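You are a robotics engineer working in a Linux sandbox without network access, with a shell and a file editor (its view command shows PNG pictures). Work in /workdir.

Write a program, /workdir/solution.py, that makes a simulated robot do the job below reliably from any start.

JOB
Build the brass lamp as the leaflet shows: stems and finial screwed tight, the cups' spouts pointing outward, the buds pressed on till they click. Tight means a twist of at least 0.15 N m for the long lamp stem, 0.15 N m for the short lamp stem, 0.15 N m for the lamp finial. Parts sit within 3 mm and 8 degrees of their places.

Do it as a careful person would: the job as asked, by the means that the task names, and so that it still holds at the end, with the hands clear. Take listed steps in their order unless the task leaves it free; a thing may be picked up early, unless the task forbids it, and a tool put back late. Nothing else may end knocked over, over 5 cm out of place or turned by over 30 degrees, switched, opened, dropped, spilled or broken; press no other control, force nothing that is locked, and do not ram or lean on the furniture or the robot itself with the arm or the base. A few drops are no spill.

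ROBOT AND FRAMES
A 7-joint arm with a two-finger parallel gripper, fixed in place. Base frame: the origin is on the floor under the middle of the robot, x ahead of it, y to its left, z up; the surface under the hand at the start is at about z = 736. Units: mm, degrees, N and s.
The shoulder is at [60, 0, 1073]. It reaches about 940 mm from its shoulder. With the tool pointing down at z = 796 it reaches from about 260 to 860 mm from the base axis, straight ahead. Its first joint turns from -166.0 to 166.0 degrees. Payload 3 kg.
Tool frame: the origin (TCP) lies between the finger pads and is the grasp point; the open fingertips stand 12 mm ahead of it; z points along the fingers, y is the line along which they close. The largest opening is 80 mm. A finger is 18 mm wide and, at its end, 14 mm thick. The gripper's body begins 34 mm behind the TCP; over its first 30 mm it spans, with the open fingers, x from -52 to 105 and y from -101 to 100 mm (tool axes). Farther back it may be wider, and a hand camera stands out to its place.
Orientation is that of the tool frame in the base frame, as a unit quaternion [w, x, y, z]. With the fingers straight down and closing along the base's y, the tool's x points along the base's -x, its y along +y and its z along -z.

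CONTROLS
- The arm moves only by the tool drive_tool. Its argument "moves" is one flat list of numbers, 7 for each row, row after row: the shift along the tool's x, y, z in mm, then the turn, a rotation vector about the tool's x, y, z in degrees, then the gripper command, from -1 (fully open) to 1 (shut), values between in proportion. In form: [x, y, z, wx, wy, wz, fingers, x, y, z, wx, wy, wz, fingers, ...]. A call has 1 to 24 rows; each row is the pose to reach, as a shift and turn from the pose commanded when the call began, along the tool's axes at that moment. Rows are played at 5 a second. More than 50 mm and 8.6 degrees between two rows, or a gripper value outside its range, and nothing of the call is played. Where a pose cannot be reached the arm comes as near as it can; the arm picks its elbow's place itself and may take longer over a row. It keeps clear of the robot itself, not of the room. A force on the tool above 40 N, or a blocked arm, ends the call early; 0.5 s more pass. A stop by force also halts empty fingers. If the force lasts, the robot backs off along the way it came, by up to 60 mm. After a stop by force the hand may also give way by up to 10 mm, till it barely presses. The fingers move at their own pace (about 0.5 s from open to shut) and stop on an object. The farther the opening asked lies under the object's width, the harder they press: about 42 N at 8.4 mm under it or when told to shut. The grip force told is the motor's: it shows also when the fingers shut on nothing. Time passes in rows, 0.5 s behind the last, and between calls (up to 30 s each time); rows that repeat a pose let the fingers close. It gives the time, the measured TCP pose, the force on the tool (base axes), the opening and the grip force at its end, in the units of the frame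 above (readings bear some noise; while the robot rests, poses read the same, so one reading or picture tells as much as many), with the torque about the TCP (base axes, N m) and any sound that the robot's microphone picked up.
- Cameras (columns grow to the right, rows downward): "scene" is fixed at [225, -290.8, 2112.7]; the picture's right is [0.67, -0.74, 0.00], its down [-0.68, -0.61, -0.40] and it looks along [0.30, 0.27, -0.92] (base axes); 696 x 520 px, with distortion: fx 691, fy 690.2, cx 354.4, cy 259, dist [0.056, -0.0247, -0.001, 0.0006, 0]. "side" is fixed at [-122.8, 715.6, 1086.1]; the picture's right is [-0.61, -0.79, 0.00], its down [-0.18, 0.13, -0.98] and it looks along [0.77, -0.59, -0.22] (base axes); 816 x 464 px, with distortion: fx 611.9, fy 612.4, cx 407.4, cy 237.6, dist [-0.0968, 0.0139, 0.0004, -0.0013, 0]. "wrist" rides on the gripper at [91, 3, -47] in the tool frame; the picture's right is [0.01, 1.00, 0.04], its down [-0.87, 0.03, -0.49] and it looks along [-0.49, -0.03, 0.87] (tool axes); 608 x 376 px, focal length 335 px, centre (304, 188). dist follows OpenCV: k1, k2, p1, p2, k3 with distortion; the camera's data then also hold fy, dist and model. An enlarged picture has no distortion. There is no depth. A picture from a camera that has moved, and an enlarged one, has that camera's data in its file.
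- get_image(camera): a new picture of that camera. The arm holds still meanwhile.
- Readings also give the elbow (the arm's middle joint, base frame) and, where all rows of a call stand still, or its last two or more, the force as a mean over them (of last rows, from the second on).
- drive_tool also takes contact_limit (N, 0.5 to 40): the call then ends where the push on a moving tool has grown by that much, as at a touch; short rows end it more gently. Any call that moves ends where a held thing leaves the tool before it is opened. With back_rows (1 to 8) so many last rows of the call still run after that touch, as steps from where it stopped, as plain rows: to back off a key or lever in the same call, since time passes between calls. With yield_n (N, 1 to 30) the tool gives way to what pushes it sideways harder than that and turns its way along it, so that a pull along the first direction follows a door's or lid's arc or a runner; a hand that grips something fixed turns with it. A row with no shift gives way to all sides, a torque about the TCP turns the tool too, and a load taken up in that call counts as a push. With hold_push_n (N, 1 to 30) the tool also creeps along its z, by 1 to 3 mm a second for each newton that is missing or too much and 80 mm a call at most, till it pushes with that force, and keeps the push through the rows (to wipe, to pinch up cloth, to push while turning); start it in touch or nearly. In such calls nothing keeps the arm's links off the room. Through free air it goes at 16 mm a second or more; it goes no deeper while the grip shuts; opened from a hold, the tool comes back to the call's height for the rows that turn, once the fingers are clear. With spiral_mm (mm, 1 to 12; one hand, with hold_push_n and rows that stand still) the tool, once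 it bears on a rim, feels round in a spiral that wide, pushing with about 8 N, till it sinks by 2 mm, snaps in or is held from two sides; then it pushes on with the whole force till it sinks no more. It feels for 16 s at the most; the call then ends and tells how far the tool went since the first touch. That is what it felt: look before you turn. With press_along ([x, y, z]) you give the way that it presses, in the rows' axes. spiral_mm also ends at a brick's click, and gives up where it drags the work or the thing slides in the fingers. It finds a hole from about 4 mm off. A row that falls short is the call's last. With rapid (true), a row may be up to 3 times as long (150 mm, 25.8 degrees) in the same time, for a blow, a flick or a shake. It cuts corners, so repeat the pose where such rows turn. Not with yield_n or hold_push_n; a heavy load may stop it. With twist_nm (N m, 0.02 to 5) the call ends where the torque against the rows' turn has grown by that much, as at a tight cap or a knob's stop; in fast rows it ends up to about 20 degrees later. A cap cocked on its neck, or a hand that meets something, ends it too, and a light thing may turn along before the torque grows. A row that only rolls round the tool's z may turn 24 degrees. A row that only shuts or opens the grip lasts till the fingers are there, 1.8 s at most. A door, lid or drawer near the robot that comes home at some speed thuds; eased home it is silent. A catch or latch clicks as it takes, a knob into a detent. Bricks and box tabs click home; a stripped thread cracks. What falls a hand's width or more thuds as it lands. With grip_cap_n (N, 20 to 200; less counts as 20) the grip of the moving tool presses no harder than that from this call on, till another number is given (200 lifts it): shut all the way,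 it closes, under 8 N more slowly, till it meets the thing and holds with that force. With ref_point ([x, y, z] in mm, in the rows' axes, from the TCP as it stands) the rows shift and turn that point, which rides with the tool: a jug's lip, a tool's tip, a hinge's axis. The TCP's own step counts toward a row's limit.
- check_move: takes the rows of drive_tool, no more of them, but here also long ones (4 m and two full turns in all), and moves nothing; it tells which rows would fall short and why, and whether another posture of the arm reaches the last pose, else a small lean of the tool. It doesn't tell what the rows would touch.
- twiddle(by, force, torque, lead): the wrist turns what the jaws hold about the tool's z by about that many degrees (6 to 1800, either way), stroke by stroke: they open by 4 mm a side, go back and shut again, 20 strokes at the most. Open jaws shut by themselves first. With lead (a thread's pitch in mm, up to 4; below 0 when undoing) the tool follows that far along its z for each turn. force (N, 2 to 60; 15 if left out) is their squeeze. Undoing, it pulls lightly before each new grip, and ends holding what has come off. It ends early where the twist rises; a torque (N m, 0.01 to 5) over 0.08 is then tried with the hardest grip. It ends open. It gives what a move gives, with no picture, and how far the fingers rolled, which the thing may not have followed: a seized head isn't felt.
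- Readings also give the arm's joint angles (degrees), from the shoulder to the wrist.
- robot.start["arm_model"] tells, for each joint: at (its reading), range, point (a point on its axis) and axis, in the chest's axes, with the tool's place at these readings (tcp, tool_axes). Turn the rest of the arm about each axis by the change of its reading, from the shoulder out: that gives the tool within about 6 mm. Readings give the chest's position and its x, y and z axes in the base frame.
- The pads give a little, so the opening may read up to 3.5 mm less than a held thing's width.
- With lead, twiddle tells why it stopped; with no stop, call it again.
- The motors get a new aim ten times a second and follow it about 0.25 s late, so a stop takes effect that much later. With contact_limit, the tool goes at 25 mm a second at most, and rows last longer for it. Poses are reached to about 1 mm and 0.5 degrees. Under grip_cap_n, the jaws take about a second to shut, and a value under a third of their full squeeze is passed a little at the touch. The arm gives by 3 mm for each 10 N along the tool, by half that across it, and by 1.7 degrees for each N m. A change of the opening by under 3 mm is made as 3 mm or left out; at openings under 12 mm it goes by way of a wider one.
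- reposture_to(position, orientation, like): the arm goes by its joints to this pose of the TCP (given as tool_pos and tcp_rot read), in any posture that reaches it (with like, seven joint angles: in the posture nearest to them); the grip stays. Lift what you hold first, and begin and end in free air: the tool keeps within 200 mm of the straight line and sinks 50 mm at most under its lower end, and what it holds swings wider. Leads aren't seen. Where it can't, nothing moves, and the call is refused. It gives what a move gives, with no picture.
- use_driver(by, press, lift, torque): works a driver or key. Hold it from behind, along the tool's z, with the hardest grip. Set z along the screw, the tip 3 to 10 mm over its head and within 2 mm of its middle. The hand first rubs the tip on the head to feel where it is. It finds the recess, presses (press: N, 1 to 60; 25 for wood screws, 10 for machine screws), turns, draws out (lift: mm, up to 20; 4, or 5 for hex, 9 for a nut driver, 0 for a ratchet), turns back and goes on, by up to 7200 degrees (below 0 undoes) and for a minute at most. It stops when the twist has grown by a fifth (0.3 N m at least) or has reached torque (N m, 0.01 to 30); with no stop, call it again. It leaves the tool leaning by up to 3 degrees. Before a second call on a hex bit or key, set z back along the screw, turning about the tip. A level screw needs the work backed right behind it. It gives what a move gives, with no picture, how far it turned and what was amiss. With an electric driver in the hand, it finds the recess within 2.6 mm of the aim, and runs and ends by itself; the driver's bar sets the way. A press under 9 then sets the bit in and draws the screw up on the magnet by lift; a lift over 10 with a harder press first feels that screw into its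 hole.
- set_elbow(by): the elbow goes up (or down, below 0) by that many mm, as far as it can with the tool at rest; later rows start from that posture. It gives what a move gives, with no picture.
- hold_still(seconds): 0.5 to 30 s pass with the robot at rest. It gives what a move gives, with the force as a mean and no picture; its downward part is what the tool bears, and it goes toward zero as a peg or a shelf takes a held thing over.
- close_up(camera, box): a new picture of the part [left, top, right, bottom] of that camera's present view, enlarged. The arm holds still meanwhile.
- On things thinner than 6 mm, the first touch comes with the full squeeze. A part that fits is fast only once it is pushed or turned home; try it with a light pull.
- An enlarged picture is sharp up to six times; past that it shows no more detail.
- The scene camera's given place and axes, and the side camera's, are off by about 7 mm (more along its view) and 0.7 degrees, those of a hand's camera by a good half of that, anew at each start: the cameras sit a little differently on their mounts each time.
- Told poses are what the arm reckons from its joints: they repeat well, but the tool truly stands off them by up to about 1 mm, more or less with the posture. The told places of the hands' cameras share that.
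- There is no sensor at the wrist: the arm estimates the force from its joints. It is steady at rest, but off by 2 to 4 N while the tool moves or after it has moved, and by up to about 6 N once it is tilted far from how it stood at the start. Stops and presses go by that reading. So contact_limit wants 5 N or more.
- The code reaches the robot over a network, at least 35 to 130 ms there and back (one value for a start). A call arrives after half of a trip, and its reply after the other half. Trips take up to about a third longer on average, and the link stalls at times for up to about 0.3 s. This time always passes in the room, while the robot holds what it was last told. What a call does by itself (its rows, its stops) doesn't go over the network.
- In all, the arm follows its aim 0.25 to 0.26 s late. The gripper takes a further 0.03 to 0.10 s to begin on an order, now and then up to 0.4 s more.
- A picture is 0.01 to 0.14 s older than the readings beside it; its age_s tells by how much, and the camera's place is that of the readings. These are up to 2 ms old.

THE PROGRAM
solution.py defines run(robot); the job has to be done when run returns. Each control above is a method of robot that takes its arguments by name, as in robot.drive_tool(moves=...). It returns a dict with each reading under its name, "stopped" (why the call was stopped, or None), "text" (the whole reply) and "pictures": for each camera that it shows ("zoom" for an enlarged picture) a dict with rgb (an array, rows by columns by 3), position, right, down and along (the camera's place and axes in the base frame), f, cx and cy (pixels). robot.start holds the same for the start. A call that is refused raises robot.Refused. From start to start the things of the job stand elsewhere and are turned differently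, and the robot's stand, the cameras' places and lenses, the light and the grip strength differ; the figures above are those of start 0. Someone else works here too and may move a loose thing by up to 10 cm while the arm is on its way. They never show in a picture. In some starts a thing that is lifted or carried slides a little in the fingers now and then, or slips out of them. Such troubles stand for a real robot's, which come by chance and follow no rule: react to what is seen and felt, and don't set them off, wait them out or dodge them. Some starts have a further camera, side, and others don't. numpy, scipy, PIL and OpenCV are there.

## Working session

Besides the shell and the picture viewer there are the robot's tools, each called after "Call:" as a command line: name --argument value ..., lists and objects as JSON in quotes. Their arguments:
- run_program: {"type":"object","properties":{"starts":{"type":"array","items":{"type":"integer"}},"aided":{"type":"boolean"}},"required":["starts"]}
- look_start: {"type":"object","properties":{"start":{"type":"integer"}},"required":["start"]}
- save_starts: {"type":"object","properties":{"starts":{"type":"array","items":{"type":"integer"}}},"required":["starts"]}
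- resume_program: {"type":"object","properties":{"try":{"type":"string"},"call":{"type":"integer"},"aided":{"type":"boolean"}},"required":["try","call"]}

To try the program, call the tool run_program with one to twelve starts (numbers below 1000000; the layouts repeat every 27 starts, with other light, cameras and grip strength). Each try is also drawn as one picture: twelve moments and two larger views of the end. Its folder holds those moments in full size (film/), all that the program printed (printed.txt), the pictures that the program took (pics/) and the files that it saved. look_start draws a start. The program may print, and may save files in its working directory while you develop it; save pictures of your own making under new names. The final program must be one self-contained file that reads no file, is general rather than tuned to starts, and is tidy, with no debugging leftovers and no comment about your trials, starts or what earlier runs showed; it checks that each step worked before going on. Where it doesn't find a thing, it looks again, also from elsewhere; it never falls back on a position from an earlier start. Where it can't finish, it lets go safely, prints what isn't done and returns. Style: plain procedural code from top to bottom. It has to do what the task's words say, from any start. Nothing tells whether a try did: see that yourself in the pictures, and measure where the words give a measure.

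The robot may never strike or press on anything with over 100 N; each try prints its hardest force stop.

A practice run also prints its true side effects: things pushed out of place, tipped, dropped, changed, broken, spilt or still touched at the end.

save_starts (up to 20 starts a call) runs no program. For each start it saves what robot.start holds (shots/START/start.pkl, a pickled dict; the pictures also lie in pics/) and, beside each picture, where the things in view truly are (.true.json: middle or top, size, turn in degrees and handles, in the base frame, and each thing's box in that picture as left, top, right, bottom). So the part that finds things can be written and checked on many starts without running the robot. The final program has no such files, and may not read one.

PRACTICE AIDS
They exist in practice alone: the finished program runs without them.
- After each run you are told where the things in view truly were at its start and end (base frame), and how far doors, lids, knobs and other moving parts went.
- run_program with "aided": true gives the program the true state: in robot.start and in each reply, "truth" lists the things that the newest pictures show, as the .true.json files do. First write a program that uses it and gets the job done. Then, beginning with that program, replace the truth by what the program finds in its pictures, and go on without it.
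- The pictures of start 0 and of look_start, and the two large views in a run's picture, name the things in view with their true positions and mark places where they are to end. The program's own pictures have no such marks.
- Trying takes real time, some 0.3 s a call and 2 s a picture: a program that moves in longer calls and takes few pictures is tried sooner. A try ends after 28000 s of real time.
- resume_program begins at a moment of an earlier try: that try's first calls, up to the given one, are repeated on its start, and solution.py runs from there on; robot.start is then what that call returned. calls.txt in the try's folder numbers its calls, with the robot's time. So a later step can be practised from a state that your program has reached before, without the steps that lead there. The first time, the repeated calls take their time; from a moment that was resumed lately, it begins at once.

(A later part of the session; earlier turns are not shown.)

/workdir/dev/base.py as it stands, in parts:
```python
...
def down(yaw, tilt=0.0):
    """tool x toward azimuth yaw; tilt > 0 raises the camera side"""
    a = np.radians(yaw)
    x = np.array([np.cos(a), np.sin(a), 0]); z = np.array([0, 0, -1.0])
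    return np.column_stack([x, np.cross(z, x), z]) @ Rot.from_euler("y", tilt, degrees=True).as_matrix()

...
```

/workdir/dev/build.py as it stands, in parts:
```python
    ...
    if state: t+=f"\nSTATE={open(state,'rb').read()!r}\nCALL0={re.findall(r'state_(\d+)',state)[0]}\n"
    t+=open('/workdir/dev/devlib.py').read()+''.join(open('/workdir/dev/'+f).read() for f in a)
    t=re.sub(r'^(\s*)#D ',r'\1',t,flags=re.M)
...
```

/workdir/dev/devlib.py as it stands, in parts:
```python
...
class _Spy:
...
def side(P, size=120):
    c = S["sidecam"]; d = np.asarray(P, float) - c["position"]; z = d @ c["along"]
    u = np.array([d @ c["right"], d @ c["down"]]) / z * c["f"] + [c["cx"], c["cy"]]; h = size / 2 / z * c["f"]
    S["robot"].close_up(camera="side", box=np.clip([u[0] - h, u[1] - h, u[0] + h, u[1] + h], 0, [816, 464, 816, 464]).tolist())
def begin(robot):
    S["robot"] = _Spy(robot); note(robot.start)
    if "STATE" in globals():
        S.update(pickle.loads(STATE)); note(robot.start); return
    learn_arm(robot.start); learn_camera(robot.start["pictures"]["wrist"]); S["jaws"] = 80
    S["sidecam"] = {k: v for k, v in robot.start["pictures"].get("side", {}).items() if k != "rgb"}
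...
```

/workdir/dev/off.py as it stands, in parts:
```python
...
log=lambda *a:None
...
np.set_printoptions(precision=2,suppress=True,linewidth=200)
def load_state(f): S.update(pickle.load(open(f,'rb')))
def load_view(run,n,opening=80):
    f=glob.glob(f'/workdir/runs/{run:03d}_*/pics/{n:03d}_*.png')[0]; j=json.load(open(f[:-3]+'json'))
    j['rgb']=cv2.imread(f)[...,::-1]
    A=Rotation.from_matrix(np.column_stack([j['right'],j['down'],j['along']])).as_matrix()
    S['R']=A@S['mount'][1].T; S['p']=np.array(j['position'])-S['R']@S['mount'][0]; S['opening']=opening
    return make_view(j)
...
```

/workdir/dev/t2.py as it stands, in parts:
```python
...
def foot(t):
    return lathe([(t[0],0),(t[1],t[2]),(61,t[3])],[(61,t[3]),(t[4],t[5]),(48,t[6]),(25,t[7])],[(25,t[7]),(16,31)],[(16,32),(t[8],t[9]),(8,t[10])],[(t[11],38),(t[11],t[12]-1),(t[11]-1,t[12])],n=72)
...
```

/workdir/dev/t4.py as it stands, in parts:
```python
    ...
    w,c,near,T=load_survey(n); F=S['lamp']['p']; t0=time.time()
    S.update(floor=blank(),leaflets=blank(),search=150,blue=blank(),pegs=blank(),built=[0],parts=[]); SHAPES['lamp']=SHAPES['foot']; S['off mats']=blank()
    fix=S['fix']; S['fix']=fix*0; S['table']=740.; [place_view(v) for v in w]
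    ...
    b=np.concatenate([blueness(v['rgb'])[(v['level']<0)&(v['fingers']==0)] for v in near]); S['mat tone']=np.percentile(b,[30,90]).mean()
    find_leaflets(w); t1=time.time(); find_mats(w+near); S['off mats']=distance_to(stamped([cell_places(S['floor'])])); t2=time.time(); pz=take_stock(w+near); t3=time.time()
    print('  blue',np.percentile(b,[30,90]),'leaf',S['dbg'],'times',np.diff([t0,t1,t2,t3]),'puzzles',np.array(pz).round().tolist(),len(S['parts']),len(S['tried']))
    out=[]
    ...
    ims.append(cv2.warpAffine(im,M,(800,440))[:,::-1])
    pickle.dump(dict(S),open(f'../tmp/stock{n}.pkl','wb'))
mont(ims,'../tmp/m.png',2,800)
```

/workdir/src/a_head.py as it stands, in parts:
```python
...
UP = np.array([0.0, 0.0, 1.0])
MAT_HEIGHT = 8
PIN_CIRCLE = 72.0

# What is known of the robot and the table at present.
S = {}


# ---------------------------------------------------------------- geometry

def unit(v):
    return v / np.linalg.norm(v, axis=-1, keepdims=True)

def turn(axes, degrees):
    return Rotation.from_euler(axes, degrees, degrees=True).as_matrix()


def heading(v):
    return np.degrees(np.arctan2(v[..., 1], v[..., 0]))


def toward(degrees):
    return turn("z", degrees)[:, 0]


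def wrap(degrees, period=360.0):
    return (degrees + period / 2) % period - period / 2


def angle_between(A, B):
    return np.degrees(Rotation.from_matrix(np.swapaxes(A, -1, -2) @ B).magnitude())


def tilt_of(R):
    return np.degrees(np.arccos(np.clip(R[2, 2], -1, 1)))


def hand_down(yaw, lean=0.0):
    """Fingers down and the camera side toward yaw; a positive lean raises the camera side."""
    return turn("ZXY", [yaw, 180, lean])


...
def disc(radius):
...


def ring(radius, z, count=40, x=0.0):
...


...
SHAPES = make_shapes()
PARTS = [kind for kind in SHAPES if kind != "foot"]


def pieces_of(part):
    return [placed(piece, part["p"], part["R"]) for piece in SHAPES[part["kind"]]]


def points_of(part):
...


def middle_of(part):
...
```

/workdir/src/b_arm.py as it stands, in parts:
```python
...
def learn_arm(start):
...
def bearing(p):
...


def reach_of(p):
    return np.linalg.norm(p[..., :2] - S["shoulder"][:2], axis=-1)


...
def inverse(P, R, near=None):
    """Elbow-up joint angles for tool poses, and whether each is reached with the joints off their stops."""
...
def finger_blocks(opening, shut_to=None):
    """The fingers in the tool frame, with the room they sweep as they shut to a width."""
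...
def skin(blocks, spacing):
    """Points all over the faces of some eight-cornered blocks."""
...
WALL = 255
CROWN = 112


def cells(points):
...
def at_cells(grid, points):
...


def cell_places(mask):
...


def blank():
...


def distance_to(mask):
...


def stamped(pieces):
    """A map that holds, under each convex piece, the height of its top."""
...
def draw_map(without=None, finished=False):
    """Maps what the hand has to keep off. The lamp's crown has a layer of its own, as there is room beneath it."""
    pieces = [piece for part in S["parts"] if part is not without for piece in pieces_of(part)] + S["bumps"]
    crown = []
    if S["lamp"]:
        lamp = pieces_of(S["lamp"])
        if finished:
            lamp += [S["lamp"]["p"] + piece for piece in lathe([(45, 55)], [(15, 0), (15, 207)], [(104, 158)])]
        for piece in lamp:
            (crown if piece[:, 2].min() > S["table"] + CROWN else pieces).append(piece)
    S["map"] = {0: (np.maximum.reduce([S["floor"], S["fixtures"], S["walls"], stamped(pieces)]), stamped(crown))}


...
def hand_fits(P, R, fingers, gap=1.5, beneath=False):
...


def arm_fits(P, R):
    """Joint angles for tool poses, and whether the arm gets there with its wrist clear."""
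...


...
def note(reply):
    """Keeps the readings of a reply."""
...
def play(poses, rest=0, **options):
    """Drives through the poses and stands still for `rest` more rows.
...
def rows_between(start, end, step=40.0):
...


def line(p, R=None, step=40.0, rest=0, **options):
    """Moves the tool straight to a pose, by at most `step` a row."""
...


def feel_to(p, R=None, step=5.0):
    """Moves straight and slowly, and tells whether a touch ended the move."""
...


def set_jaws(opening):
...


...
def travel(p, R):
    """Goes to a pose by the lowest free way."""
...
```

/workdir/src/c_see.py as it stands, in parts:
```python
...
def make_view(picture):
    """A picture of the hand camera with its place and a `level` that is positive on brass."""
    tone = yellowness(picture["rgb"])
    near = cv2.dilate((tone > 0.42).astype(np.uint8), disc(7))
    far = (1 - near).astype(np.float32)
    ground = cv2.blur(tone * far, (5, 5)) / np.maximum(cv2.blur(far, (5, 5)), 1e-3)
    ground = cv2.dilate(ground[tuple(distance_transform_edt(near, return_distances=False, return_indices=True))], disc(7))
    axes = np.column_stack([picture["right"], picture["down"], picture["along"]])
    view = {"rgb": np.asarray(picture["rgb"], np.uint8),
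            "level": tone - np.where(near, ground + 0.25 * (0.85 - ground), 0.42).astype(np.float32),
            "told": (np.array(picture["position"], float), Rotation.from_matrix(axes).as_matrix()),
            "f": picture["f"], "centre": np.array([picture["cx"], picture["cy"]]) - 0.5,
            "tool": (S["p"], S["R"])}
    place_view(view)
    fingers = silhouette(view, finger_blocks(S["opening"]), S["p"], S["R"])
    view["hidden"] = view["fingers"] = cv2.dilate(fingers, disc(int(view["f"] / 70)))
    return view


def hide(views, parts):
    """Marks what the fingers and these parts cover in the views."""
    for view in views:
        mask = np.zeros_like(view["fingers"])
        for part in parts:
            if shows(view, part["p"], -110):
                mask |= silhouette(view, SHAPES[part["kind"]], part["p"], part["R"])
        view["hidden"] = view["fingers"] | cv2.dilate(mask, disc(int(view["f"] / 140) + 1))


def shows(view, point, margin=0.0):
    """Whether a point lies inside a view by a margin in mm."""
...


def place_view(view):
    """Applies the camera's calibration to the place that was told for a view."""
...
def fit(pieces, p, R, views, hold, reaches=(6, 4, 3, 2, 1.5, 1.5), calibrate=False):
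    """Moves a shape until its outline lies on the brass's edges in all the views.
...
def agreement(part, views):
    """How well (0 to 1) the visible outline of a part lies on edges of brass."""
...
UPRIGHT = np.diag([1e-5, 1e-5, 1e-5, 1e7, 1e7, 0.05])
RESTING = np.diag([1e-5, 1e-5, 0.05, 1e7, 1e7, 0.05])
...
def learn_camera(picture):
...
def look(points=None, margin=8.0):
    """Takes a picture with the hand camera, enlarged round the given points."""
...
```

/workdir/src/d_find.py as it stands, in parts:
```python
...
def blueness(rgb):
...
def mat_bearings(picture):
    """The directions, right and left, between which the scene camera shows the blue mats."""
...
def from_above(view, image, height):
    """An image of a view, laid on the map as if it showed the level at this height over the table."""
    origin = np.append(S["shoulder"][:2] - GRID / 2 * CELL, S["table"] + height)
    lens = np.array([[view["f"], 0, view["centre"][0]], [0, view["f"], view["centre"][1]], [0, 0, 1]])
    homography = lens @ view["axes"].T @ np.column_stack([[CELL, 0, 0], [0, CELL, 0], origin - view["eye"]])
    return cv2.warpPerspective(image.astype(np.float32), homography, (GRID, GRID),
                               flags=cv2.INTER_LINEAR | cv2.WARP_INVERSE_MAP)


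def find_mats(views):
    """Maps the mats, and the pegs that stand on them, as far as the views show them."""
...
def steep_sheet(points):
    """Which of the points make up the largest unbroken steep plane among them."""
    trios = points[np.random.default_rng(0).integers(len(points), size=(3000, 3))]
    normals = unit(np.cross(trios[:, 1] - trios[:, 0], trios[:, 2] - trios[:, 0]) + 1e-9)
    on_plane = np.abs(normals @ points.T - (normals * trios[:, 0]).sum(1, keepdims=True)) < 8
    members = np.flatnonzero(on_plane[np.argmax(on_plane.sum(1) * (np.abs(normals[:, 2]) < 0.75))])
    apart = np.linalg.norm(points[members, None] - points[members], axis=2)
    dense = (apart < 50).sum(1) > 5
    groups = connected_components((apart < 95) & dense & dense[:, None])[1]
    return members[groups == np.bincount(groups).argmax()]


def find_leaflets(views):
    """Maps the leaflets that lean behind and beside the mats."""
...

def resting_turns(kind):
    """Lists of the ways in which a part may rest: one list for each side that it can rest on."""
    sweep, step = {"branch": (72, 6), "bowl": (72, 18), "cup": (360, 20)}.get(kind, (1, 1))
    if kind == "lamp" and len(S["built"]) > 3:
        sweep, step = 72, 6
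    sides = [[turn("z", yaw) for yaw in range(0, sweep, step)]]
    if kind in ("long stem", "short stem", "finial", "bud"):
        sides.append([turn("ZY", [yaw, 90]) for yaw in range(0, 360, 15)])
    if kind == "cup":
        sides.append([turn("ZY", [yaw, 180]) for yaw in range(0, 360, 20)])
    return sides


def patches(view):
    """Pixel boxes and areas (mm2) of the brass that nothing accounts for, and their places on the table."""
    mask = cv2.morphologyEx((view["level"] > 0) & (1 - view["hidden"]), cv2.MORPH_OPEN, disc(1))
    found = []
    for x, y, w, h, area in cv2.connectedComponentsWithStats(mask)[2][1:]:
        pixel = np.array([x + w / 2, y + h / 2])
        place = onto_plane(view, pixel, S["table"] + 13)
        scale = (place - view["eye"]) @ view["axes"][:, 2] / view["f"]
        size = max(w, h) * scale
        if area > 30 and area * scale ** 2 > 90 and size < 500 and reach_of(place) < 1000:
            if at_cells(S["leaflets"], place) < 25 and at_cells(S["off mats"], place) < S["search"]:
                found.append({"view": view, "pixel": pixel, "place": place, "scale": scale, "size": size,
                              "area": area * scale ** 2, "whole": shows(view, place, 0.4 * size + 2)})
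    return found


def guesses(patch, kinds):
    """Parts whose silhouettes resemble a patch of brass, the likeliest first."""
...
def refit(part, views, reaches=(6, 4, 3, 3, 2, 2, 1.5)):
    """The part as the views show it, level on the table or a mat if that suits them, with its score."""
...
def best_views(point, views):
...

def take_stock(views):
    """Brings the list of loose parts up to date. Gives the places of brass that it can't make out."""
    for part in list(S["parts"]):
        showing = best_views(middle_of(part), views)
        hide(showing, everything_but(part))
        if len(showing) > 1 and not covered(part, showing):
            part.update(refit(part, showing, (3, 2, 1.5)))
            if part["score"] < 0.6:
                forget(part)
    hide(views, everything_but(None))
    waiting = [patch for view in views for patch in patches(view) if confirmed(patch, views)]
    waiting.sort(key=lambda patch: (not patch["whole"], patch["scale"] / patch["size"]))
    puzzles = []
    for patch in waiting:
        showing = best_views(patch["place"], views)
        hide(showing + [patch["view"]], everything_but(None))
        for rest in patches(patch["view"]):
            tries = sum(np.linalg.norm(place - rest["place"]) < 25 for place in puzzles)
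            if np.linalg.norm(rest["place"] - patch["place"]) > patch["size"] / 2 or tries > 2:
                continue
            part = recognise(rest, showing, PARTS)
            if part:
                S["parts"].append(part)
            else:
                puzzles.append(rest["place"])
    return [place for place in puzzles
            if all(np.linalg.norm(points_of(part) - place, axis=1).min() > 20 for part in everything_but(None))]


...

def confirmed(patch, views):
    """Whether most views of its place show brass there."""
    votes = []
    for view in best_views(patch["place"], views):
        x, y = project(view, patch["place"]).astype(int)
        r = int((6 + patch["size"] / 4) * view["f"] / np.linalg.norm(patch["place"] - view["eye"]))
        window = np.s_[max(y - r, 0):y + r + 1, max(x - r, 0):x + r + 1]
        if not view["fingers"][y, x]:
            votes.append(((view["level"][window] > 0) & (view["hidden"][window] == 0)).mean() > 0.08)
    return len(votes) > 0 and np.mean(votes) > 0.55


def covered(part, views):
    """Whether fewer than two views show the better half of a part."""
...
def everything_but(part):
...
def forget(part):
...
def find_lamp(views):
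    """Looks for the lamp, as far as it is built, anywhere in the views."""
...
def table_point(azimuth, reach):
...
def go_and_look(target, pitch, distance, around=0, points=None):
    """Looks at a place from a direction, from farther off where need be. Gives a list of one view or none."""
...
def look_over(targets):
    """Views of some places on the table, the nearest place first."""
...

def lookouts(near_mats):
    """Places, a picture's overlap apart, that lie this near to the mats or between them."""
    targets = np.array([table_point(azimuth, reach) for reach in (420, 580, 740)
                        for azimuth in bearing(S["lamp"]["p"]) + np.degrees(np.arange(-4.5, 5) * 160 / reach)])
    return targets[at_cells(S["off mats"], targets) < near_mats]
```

View /workdir/tmp/m.png

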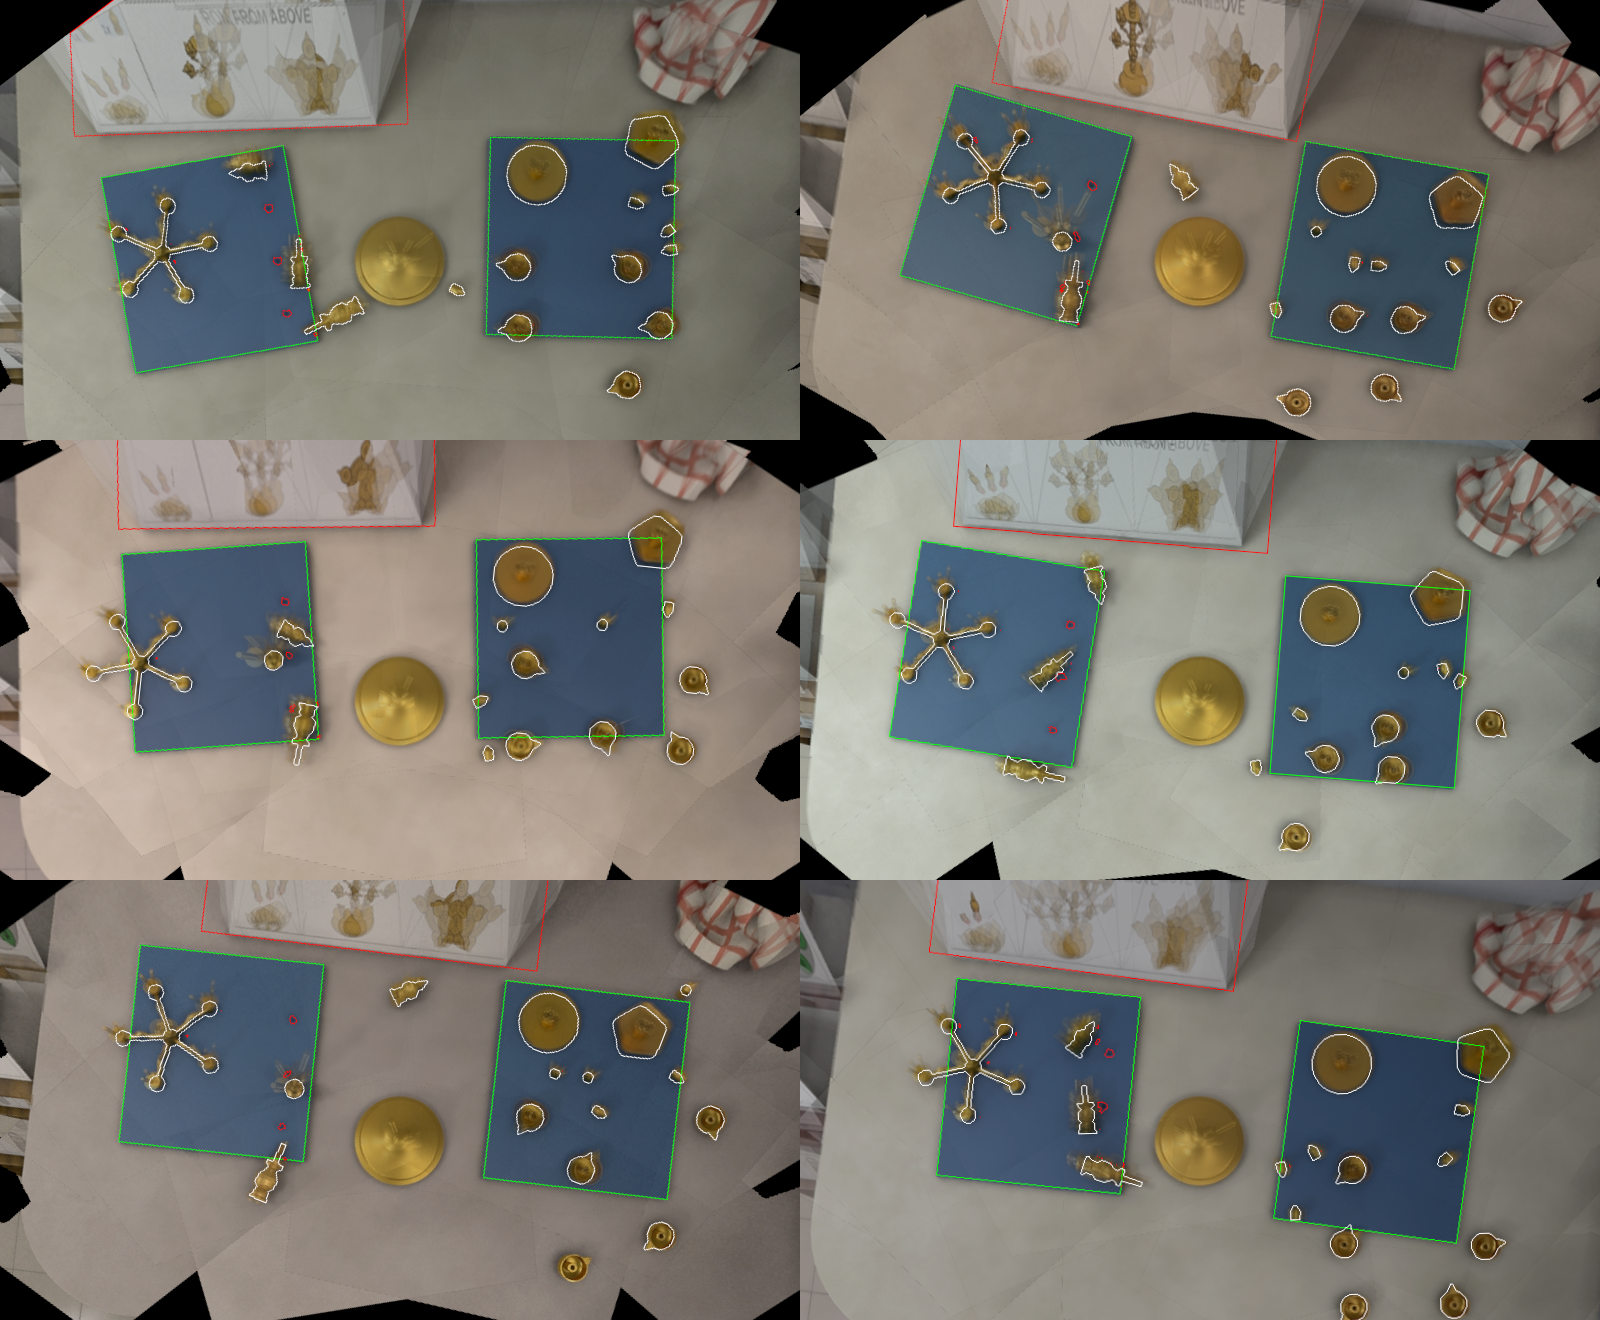

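```bash
cd /workdir/dev && cp ../tmp/m.png ../tmp/m_all.png && sleep 2 && python3 t4.py 21 | tail -18
```

```text
   bran 0.91 d7 t0/0; dish 0.94 d1 t0/0; long 0.92 d1 t90/90; bowl 0.91 d1 t0/0; cup 0.91 d6 t0/0; fini 0.91 d1 t89/90; cup 0.91 d6 t0/0; shor 0.92 d0 t0/0; cup 0.89 d5 t0/0; cup 0.89 d7 t175/0; bud 0.93 d1 t90/90; bud 0.88 d127 t90/90; bud 0.85 d0 t0/0; bud 0.87 d1 t0/0; bud 0.92 d1 t0/0
[('branch', 0, 0.91)]
[('dish', 0, 0.94)]
[('long stem', 90, 0.92)]
[('bowl', 0, 0.91)]
[('cup', 0, 0.91), ('cup', 175, 0.9), ('cup', 0, 0.7), ('cup', 178, 0.73)]
[('finial', 89, 0.91)]
[('cup', 0, 0.91), ('cup', 0, 0.68), ('cup', 179, 0.75)]
[('short stem', 0, 0.92)]
[('cup', 0, 0.68), ('cup', 0, 0.89), ('cup', 180, 0.67), ('cup', 180, 0.68)]
[('cup', 0, 0.74), ('cup', 0, 0.71), ('cup', 176, 0.77), ('cup', 175, 0.89)]
(array([ 451., -123.,  751.]), [('cup', 0.72), ('cup', 0.62)])
[('bud', 90, 0.93)]
[('bud', 90, 0.88), ('bud', 90, 0.71)]
[('bud', 0, 0.85)]
[('bud', 0, 0.87)]
[('bud', 0, 0.92), ('bud', 72, 0.86), ('bud', 90, 0.81)]
(array([396., 721., 751.]), [('bud', 0.31), ('bud', 0.29)])
```

```bash
cd /workdir && python3 - <<'E'
f='src/a_head.py'; t=open(f).read()
t=t.replace('''PIN_CIRCLE = 72.0
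''','''PIN_CIRCLE = 72.0

STEPS = ["dish", "long stem", "branch", "short stem"] + 5 * ["cup"] + 5 * ["bud"] + ["bowl", "finial"]
THREADED = ("long stem", "short stem", "finial")
# Heights over the table: of each part's seat, and of the tip of the stud or pin that it goes on.
SEATS = {"dish": (40, 66), "long stem": (55, 66), "branch": (115, 146), "short stem": (135, 146),
         "cup": (125.8, 145.3), "bud": (136.8, 145.3), "bowl": (180, 207), "finial": (196, 207)}
# The turn after which a part looks the same again; the others are round.
PERIODS = {"branch": 72, "bowl": 72, "cup": 360}
''')
t=t.replace('''def pieces_of(part):''','''def moved(part, p, R):
    """A part that is given in a frame, as it lies with that frame at a pose."""
    return dict(part, p=p + R @ part["p"], R=R @ part["R"])


def on_lamp(place):
    return moved(place, S["lamp"]["p"], S["lamp"]["R"])


def in_hand():
    return moved(S["held"], S["p"], S["R"])


def pieces_of(part):''')
open(f,'w').write(t+('' if t.endswith('\n') else '\n'))

f='src/b_arm.py'; t=open(f).read()
t=t.replace(''' for piece in pieces_of(part)] + S["bumps"]''',''' for piece in pieces_of(part)]''')
t=t.replace('''    S["map"] = {0: (np.maximum.reduce([S["floor"], S["fixtures"], S["walls"], stamped(pieces)]), stamped(crown))}''',
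'''    pegs = np.minimum(cv2.dilate(S["pegs"], disc(1)), S["floor"]) * PEG_TOP
    S["map"] = {0: (np.maximum.reduce([S["floor"], pegs, S["leaflets"], S["walls"], stamped(pieces)]), stamped(crown))}''')
t=t.replace("CROWN = 112\n","CROWN = 112\nPEG_TOP = 19\n")
open(f,'w').write(t+('' if t.endswith('\n') else '\n'))

f='src/c_see.py'; t=open(f).read()
t=t.replace('''            "tool": (S["p"], S["R"])}''','''            "held": [in_hand()] if S["held"] else []}
    #D view["tool"] = (S["p"], S["R"])''')
t=t.replace('''"""Marks what the fingers and these parts cover in the views."""''','''"""Marks what these parts, the fingers and what they hold cover in the views."""''')
t=t.replace('''        for part in parts:
            if shows(view, part["p"], -110):''','''        for part in parts + view["held"]:
            if shows(view, middle_of(part), -130):''')
open(f,'w').write(t+('' if t.endswith('\n') else '\n'))

f='src/d_find.py'; t=open(f).read()
a=t.index('def resting_turns'); b=t.index('def patches')
t=t[:a]+'''def resting_turns(kind):
    """Lists of the ways in which a part may rest: one list for each side that it can rest on."""
    sweep, step = {"branch": (72, 6), "bowl": (72, 18), "cup": (360, 30)}.get(kind, (1, 1))
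    if kind == "lamp" and len(S["built"]) > STEPS.index("branch"):
        sweep, step = 360, 6
    sides = [[turn("z", yaw) for yaw in range(0, sweep, step)]]
    if kind in THREADED or kind == "bud":
        sides.append([turn("ZY", [yaw, 90]) for yaw in range(0, 360, 15)])
    return sides


'''+t[b:]
a=t.index('def take_stock'); b=t.index('def confirmed')
t=t[:a]+'''def best_spin(part, views, spins):
    """The part, turned about its axis by that one of the angles which suits the views best."""
    return max((dict(part, R=part["R"] @ turn("z", spin)) for spin in spins), key=lambda spun: agreement(spun, views))


def take_stock(views, centre, radius):
    """Brings the list of loose parts up to date round a place. Gives the places of brass that it can't make out."""
    for part in [part for part in S["parts"] if apart(middle_of(part), centre) < radius]:
        showing = best_views(middle_of(part), views)
        hide(showing, everything_but(part))
        if not covered(part, showing):
            part.update(refit(part, showing))
            if not credible(part):
                #D log("forget", part)
                forget(part)
                S["stale"] = True
    hide(views, everything_but(None))
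    waiting = [patch for view in views for patch in patches(view)
               if apart(patch["place"], centre) < radius and confirmed(patch, views)]
    waiting.sort(key=lambda patch: (not patch["whole"], patch["scale"] / patch["size"]))
    puzzles = []
    for patch in waiting:
        showing = best_views(patch["place"], views)
        hide(showing + [patch["view"]], everything_but(None))
        for rest in patches(patch["view"]):
            tries = sum(apart(place, rest["place"]) < 25 for place in puzzles)
            if apart(rest["place"], patch["place"]) > patch["size"] / 2 or tries > 2:
                continue
            part = recognise(rest, showing)
            if part:
                S["parts"].append(part)
            else:
                puzzles.append(rest["place"])
    return thinned([place for place in puzzles
                    if all(apart(points_of(part), place).min() > 15 for part in everything_but(None))], 50)


def recognise(patch, views):
    """The part that a patch of brass shows, if at least two views bear it out."""
    likely = guesses(patch, sorted(set(STEPS[len(S["built"]):])))
    fitted = [refit(part, views) for part in likely[:5] if part["score"] > max(0.45, likely[0]["score"] - 0.13)]
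    fitted = [refit(best_spin(part, views, range(0, 360, 10)), views) if part["kind"] == "cup" else part
              for part in fitted]
    #D log("  recognise", patch["place"].round(), [(p["kind"], round(tilt_of(p["R"])), round(float(p["score"]), 2)) for p in fitted], len(views))
    return max((part for part in fitted if credible(part) and not covered(part, views)),
               key=lambda part: part["score"], default=None)


def credible(part):
    return part["score"] > 0.62 and -4 < points_of(part)[:, 2].min() - S["table"] < MAT_HEIGHT + 8


'''+t[b:]
t=t.replace('''    apart = np.linalg.norm(points[members, None] - points[members], axis=2)
    dense = (apart < 50).sum(1) > 5
    groups = connected_components((apart < 95) & dense & dense[:, None])[1]''','''    gaps = np.linalg.norm(points[members, None] - points[members], axis=2)
    dense = (gaps < 50).sum(1) > 5
    groups = connected_components((gaps < 95) & dense & dense[:, None])[1]''')
a=t.index('def lookouts')
t=t[:a]+'''def lookouts(nearest, farthest):
    """Places, a picture's overlap apart, that lie so far off the mats and what is between them."""
    targets = np.array([table_point(azimuth, reach) for reach in (300, 420, 580, 740, 880)
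                        for azimuth in bearing(S["lamp"]["p"]) + np.degrees(np.arange(-4.5, 5) * 160 / reach)])
    off = at_cells(S["off mats"], targets) + 70 * (np.abs(reach_of(targets) - 580) > 200)
    return targets[(off >= nearest) & (off < farthest)]


def overview():
    """Views across the table from the robot's side: a far row and a near row."""
    azimuths = np.linspace(S["bearings"][0] + 10, S["bearings"][1] - 10, 6)
    if abs(bearing(S["p"]) - azimuths[0]) > abs(bearing(S["p"]) - azimuths[-1]):
        azimuths = azimuths[::-1]
    far = [view for azimuth in azimuths for view in go_and_look(table_point(azimuth, 730), 52, 490)]
    return far + [view for azimuth in azimuths[-2:0:-1] for view in go_and_look(table_point(azimuth, 560), 32, 430)]


def calibrate():
    """Learns the hand camera's true place and the table's height from views all round the foot."""
    lamp = S["lamp"]
    rounds = ((0, 48, 260), (-75, 33, 220), (0, 4, 240), (0, 33, 380), (80, 10, 230), (160, 33, 220))
    views = [view for around, pitch, distance in rounds
             for view in go_and_look(lamp["p"], pitch, distance, around, points_of(lamp))]
    lamp["p"] = fit(SHAPES["foot"], lamp["p"], lamp["R"], views, UPRIGHT, (12, 10, 8, 6, 4, 3, 2, 1.5, 1.5), True)[0]
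    #D log("calibrated", lamp["p"], S["fix"][:3], np.degrees(S["fix"][3:]), np.array([agreement(lamp, [view]) for view in views]))
    if len(views) < 4 or min(agreement(lamp, [view]) for view in views) < 0.5:
        S["fix"] = np.zeros(6)
        raise RuntimeError("the views of the foot disagree")
    S["table"] = lamp["p"][2]
    S["calibrated"] = True


def missing():
    """The kinds of part of which too few are known."""
    known = [part["kind"] for part in S["parts"] + S["built"]]
    return [kind for kind in SEATS if known.count(kind) < STEPS.count(kind)]


def survey():
    """Finds the lamp, the leaflets, the mats and the loose parts, looking farther and closer while any is missing."""
    S["jaws"], S["search"] = 80, 170
    draw_map(finished=True)
    views = overview()
    find_leaflets(views)
    if not find_lamp(views):
        S["bearings"] = S["bearings"] + [-8, 8]
        raise RuntimeError("the lamp's foot isn't to be seen")
    draw_map()
    if S["calibrated"]:
        check_lamp(look_from_above(), range(-8, 9, 4))
    else:
        calibrate()
        for view in views:
            place_view(view)
        find_leaflets(views)
    tones = np.concatenate([blueness(view["rgb"])[(view["level"] < 0) & (view["fingers"] == 0)] for view in views[-4:]])
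    S["mat tone"] = np.percentile(tones, [35, 95]).mean()
    find_mats(views)
    S["off mats"] = distance_to(stamped([np.vstack([cell_places(S["floor"]), points_of(S["lamp"])])]))
    views += look_over(lookouts(0, 70))
    find_mats(views)
    settle_stock(views)
    if missing():
        S["search"] = 400
        settle_stock(views + look_over(lookouts(70, 260)))
    if not S["walls"].any():
        things = [cell_places(S["floor"]), S["shoulder"] + ring(150, 0)] + [part["p"] for part in S["parts"]]
        S["walls"][distance_to(stamped([np.vstack(things)])) > 150] = WALL
    S["stale"] = False
    #D log("STOCK", missing(), *[f"\\n   {p['kind']} {p['p']} r={reach_of(p['p']):.0f} tilt={tilt_of(p['R']):.0f} {p['score']:.2f}" for p in S["parts"]])


def settle_stock(views):
    """Takes stock of the whole table, and has a closer look at what stays unclear."""
    puzzles = take_stock(views, S["shoulder"], np.inf)
    #D log("puzzles", puzzles)
    for place in sorted(puzzles, key=lambda place: at_cells(S["off mats"], place))[:6]:
        if missing():
            draw_map()
            pitch = np.interp(reach_of(place), [400, 750, 900], [15, 33, 50])
            closer = [view for around in (-35, 0, 35) for view in go_and_look(place, pitch + abs(around) / 4, 230, around)]
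            take_stock(closer, place, 70)
'''
open(f,'w').write(t)
f='src/a_head.py'; t=open(f).read()
t=t.replace('''def angle_between(A, B):''','''def apart(a, b):
    """The distance between points, as seen from above."""
    return np.linalg.norm((a - b)[..., :2], axis=-1)


def thinned(points, spacing):
    """Those of the points that keep a distance from all that were kept before them."""
    kept = []
    for point in points:
        if not kept or apart(np.array(kept), point).min() > spacing:
            kept.append(point)
    return kept


def angle_between(A, B):''').replace('''PARTS = [kind for kind in SHAPES if kind != "foot"]\n''','')
open(f,'w').write(t)
f='src/b_arm.py'; t=open(f).read()
t=t.replace('''np.linalg.norm(p[..., :2] - S["shoulder"][:2], axis=-1)''','''apart(p, S["shoulder"])''')
open(f,'w').write(t)
E
cat > src/e_plan.py <<'E'


# ---------------------------------------------------------------- planning

# On an upright part: the height of the fingertips, and the part's width between the pads.
UPRIGHT_GRIPS = {"dish": (7, 22), "long stem": (50, 25.7), "branch": (10, 24.2), "short stem": (29.5, 23.9),
                 "cup": (3, 39.9), "bud": (5.5, 14.8), "bowl": (8.5, 22), "finial": (15, 26.6)}
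# On a lying part: places along its axis, the best first, each with the width there.
LYING_GRIPS = {"long stem": ((29, 29.6), (57.6, 25.7)), "short stem": ((27, 23.6), (43, 23.9)),
               "finial": ((26.4, 26.6),), "bud": ((11.5, 14.8),)}
# The leans between which the hand can set a part down, and how crooked a part may be stood.
LEANS = (-37, 52)
CROOKED = 13
BACK = 110


def grip_pose(origin, frame, yaw, lean):
    """The tool pose with the pads over a frame's origin and the fingertips' lowest edge level with it."""
    a = np.radians(lean)
    anchor = np.array([-9 * np.sin(2 * a), 0, 12])
    R = frame @ hand_down(yaw, lean)
    return origin + frame[:, 2] * (9 - abs(anchor[0])) * abs(np.sin(a)) - R @ anchor, R


def upright_grasps(part):
    """Grasps from above. `regrasps` tells how often the part has to be set down before it can be mounted."""
    kind, grasps = part["kind"], []
    height, width = UPRIGHT_GRIPS[kind]
    frame = part["R"] if kind == "cup" else part["R"] @ turn("z", -heading(part["R"][:, 0]))
    for yaw, lean, higher in product(range(0, 360, 12), (0, 20, -20, 30, -30, 44), (0, 3, 6.5)):
        if (higher and kind in ("dish", "bowl")) or (kind == "branch" and not 0 <= lean <= 30):
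            continue
        if kind == "cup" and abs(wrap(yaw, 180)) > 36:
            continue
        p, R = grip_pose(part["p"] + (height + higher) * frame[:, 2], frame, yaw, lean)
        ready = lean == 0 and tilt_of(frame) < 6 and (higher < 6 or kind == "cup")
        if ready and kind == "cup":
            ready = len(S["built"]) < STEPS.index("cup") or bool(mountings(moved(part, -R.T @ p, R.T)))
        if kind != "bud" or higher < 6:
            grasps.append({"p": p, "R": R, "width": width, "regrasps": int(not ready),
                           "cost": abs(lean) / 2 + 6 * higher + (kind == "cup") * abs(wrap(yaw, 180)) / 2})
    return grasps


def lying_grasps(part):
    """Grasps of a lying part. With the fingers leaning toward its base, one turn of the hand stands it up."""
    kind, axis, grasps = part["kind"], part["R"][:, 2], []
    level = turn("ZY", [heading(axis) + 180, 90 - tilt_of(part["R"])])
    stances = [(0, lean) for lean in (50, 44, 30, 15, 0, -15, -30)]
    stances += [(180, lean) for lean in (-36, -29, -15, 0, 15, 30, 44)]
    for rank, (along, width) in enumerate(LYING_GRIPS[kind]):
        depths = (5.5, 4, 2.5) if kind == "bud" else (9, 6, 3.5, 2)
        for (yaw, lean), roll, depth in product(stances, (0, 10, -10, 18, -18), depths):
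            frame = level @ turn("x", roll)
            p, R = grip_pose(part["p"] + along * axis - depth * frame[:, 2], frame, yaw, lean)
            needed = standing_lean(R.T @ axis)
            crooked = abs(needed - np.clip(needed, LEANS[0] + 7 * (kind == "bud"), LEANS[1]))
            stands = crooked < CROOKED and depth > 3
            grasps.append({"p": p, "R": R, "width": width, "regrasps": 2 - stands,
                           "cost": (crooked if stands else abs(lean) / 2) + abs(roll) + 100 / depth + 40 * rank})
    if kind in ("bud", "finial"):
        length = 2 * np.linalg.norm(middle_of(part) - part["p"])
        yaws = range(15, 360, 15) if kind == "bud" else (90, 270)
        for yaw, lean in product(yaws, (0, 20, 32, 44)):
            p, R = grip_pose(middle_of(part) - 5.5 * UP, turn("z", heading(axis)), yaw, lean)
            grasps.append({"p": p, "R": R, "width": length + 1, "regrasps": 2,
                           "cost": 60 + abs(lean) / 2 + abs(wrap(yaw, 180)) / 3})
    return grasps


def way_out(p, R):
    """Where the tool waits before it takes a part at a pose, and where it carries it to first."""
    return p + 15 * UP - BACK * R[..., 2]


def rated(options):
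    """Those of the tool poses where hand and arm have room, the cheapest first, each with its jaws' opening."""
    fitting = []
    for width in {option["width"] for option in options}:
        left = [option for option in options if option["width"] == width]
        for spare, gap, cost in ((12, 6, 0), (12, 3, 10), (7, 3, 20), (7, 1.5, 45)):
            if left:
                P, R = (np.array([option[key] for option in left]) for key in ("p", "R"))
                fits = hand_fits(P, R, skin(finger_blocks(width + spare, width), 4), gap, beneath=True)
                fitting += [dict(option, jaws=width + spare, cost=option["cost"] + cost)
                            for option in compress(left, fits)]
                left = list(compress(left, ~fits))
    if not fitting:
        return []
    P, R = (np.array([option[key] for option in fitting]) for key in ("p", "R"))
    q, fits = arm_fits(P, R)
    fits &= arm_fits(way_out(P, R), R)[1]
    for share in (0.2, 0.4, 0.6, 0.8, 1):
        fits &= hand_fits(P + share * (way_out(P, R) - P), R, skin(finger_blocks(30), 10), 3, beneath=share < 1)
    costs = np.maximum(np.abs(q[:, 6] + 45) - 100, 0) / 3 + np.abs(q[:, 4]) / 8 + angle_between(R, S["R"]) / 15
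    for p, failed in S["failed"]:
        costs += 70 * ((np.linalg.norm(P - p, axis=1) < 15) & (angle_between(R, failed) < 30))
    fitting = [dict(option, cost=option["cost"] + cost) for option, cost in zip(fitting, costs)]
    return sorted(compress(fitting, fits), key=lambda option: option["cost"])


def best_grasp(part, most_regrasps=2, like=None):
    """The best grasp that the present map allows, or None. One that is turned like a former plan is preferred."""
    grasps = lying_grasps(part) if tilt_of(part["R"]) > 50 and part["kind"] in LYING_GRIPS else upright_grasps(part)
    for grasp in grasps:
        grasp["cost"] += 100 * grasp["regrasps"] - 40 * bool(like and angle_between(like["R"], grasp["R"]) < 8)
    found = []
    for regrasps in range(most_regrasps + 1):
        if not found or found[0]["cost"] > 100 * regrasps:
            found += rated([grasp for grasp in grasps if grasp["regrasps"] == regrasps])[:1]
    return min(found, key=lambda grasp: grasp["cost"], default=None)


def plan_grasp(part, finished=False, like=None):
    draw_map(part, finished)
    return best_grasp(part, like=like)


def standing_lean(axis):
    """The hand's lean at which an axis, given in the tool frame, points up."""
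    return np.degrees(np.arctan2(axis[0], -axis[2]))


def free_spots(radius):
    """Level places on or near the mats with room for a part of this radius, the best first."""
    spots = np.array([table_point(azimuth, reach) for reach in range(370, 720, 15)
                      for azimuth in bearing(S["lamp"]["p"]) + np.arange(-70, 70, 1.5)])
    room = at_cells(distance_to(S["map"][0][0] > S["floor"]), spots) - radius
    level = at_cells(distance_to(cv2.morphologyEx(S["floor"], cv2.MORPH_GRADIENT, disc(1))), spots)
    off_lamp, off_mats = apart(spots, S["lamp"]["p"]), at_cells(S["off mats"], spots)
    costs = (np.abs(reach_of(spots) - 520) / 5 + apart(spots, S["p"]) / 20
             - np.minimum(room, 100) - np.minimum(level, 50) - np.minimum(off_lamp, 240) / 2)
    allowed = (room > 20) & (level > min(radius + 8, 50)) & (off_lamp > 200) & (off_mats < np.where(off_lamp < 330, 130, 50))
    spots[:, 2] += at_cells(S["floor"], spots)
    return thinned(spots[allowed][np.argsort(costs[allowed])], 50)[:14]


def plan_set_down():
    """A tool pose that leaves the held part, upright if possible, where it can be taken again to better effect."""
    held = S["held"]
    draw_map(finished=True)
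    needed = standing_lean(held["R"][:, 2])
    leans = [needed - np.sign(needed) * crooked for crooked in np.linspace(0, CROOKED + 3, 6)]
    stances = [(hand_down(0, lean), 0, 2 * abs(lean - needed)) for lean in leans
               if LEANS[0] <= lean <= LEANS[1] and abs(held["R"][1, 2]) < 0.2]
    stances.append((held["taken"], 1, 300))
    options = []
    for stance, regrasps, cost in stances:
        part = moved(held, np.zeros(3), stance)
        base = np.append((middle_of(part) if regrasps else part["p"])[:2], points_of(part)[:, 2].min())
        for rank, spot in enumerate(free_spots(apart(points_of(part), base).max())):
            for spin in turn("z", np.arange(0, 360, 20)[:, None]):
                options.append({"p": spot - spin @ base, "R": spin @ stance, "width": S["opening"] + 2, "spot": spot,
                                "regrasps": regrasps, "cost": cost + 3 * rank})
    options = rated(options)
    for option in options[:60]:
        if best_grasp(as_left(option), option["regrasps"]):
            return option
    if not options:
        raise RuntimeError(f"there is no room to set the {held['kind']} down")
    return options[0]


def as_left(option):
    """The held part as it will rest once it is set down."""
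    part = moved(S["held"], option["p"], option["R"])
    if tilt_of(part["R"]) < 30:
        part.update(p=np.append(part["p"][:2], option["spot"][2]), R=turn("z", heading(part["R"][:, 0])))
    return part


def free_places(kind):
    """Where a part of this kind may still go, in the lamp's frame. The bowl's corners lie between the arms."""
    seat = SEATS[kind][0] * UP
    if kind not in ("cup", "bud"):
        return [{"kind": kind, "p": seat, "R": turn("z", 36 * (kind == "bowl"))}]
    places = [{"kind": kind, "p": seat + PIN_CIRCLE * toward(72 * k), "R": turn("z", 72 * k)} for k in range(5)]
    return [place for place in places if not any(np.allclose(place["p"], part["p"]) for part in S["built"])]


def mount_pose(place, held):
    """The upright tool pose that has a held part at its place on the lamp."""
    target = on_lamp(place)
    R = hand_down(heading(target["R"][:, 0]) - heading(hand_down(0) @ held["R"][:, 0]))
    return target["p"] - R @ held["p"], R


def mountings(held):
    """The places, each turned as it may be, to which the arm can bring a held part, the easiest first.

    At the branch's arms the camera has to be on the outside, away from the stem.
    """
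    kind, options = held["kind"], []
    for place, spin in product(free_places(kind), range(0, 360, PERIODS.get(kind, 12))):
        spun = dict(place, R=turn("z", spin) @ place["R"])
        p, R = mount_pose(spun, held)
        inward = abs(wrap(heading(R[:, 0]) - heading(on_lamp(place)["R"][:, 0]))) * (kind in ("cup", "bud"))
        if inward < 42:
            options.append((spun, p, R, inward))
    if not options:
        return []
    places, P, R, inward = zip(*options)
    q, reached = inverse(P, R)
    return [places[k] for k in np.argsort(np.abs(q[:, 6]) / 4 + inward) if reached[k]]


def choose_part():
    """The part to take next, and its grasp.

    While the lamp is still low, the parts that it would shut in come first.
    If no part of the kind that is due can be taken, one of its neighbours has to make room.
    """
    kind = STEPS[len(S["built"])]
    if kind == "long stem":
        for part in sorted(S["parts"], key=lambda part: apart(middle_of(part), S["lamp"]["p"])):
            if part["kind"] != kind and "taken" not in part and apart(middle_of(part), S["lamp"]["p"]) < 260:
                now, later = plan_grasp(part), plan_grasp(part, finished=True)
                if now and (not later or later["cost"] > now["cost"] + 60):
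                    return part, now
    due = [part for part in S["parts"] if part["kind"] == kind]
    if not due:
        raise RuntimeError(f"no {kind} is to be found")
    plans = [(part, grasp) for part in due if (grasp := plan_grasp(part))]
    if plans:
        return min(plans, key=lambda plan: plan[1]["cost"])
    for part in sorted(S["parts"], key=lambda part: apart(points_of(part), middle_of(due[0])).min()):
        if apart(points_of(part), middle_of(due[0])).min() < 100 and (grasp := plan_grasp(part)):
            return part, grasp
    raise RuntimeError(f"the hand can't get at the {kind}")
E
cat > src/f_build.py <<'E'


# ---------------------------------------------------------------- handling parts

def look_round(p, R, centre):
    """Takes stock round a place from two poses behind a tool pose, and ends at the nearer one."""
    draw_map()
    views = []
    for aside in ((0, 60, 0), (0, -60, 0), (50, 0, -30), (0, 0, -50)):
        far = way_out(p, R) + R @ aside
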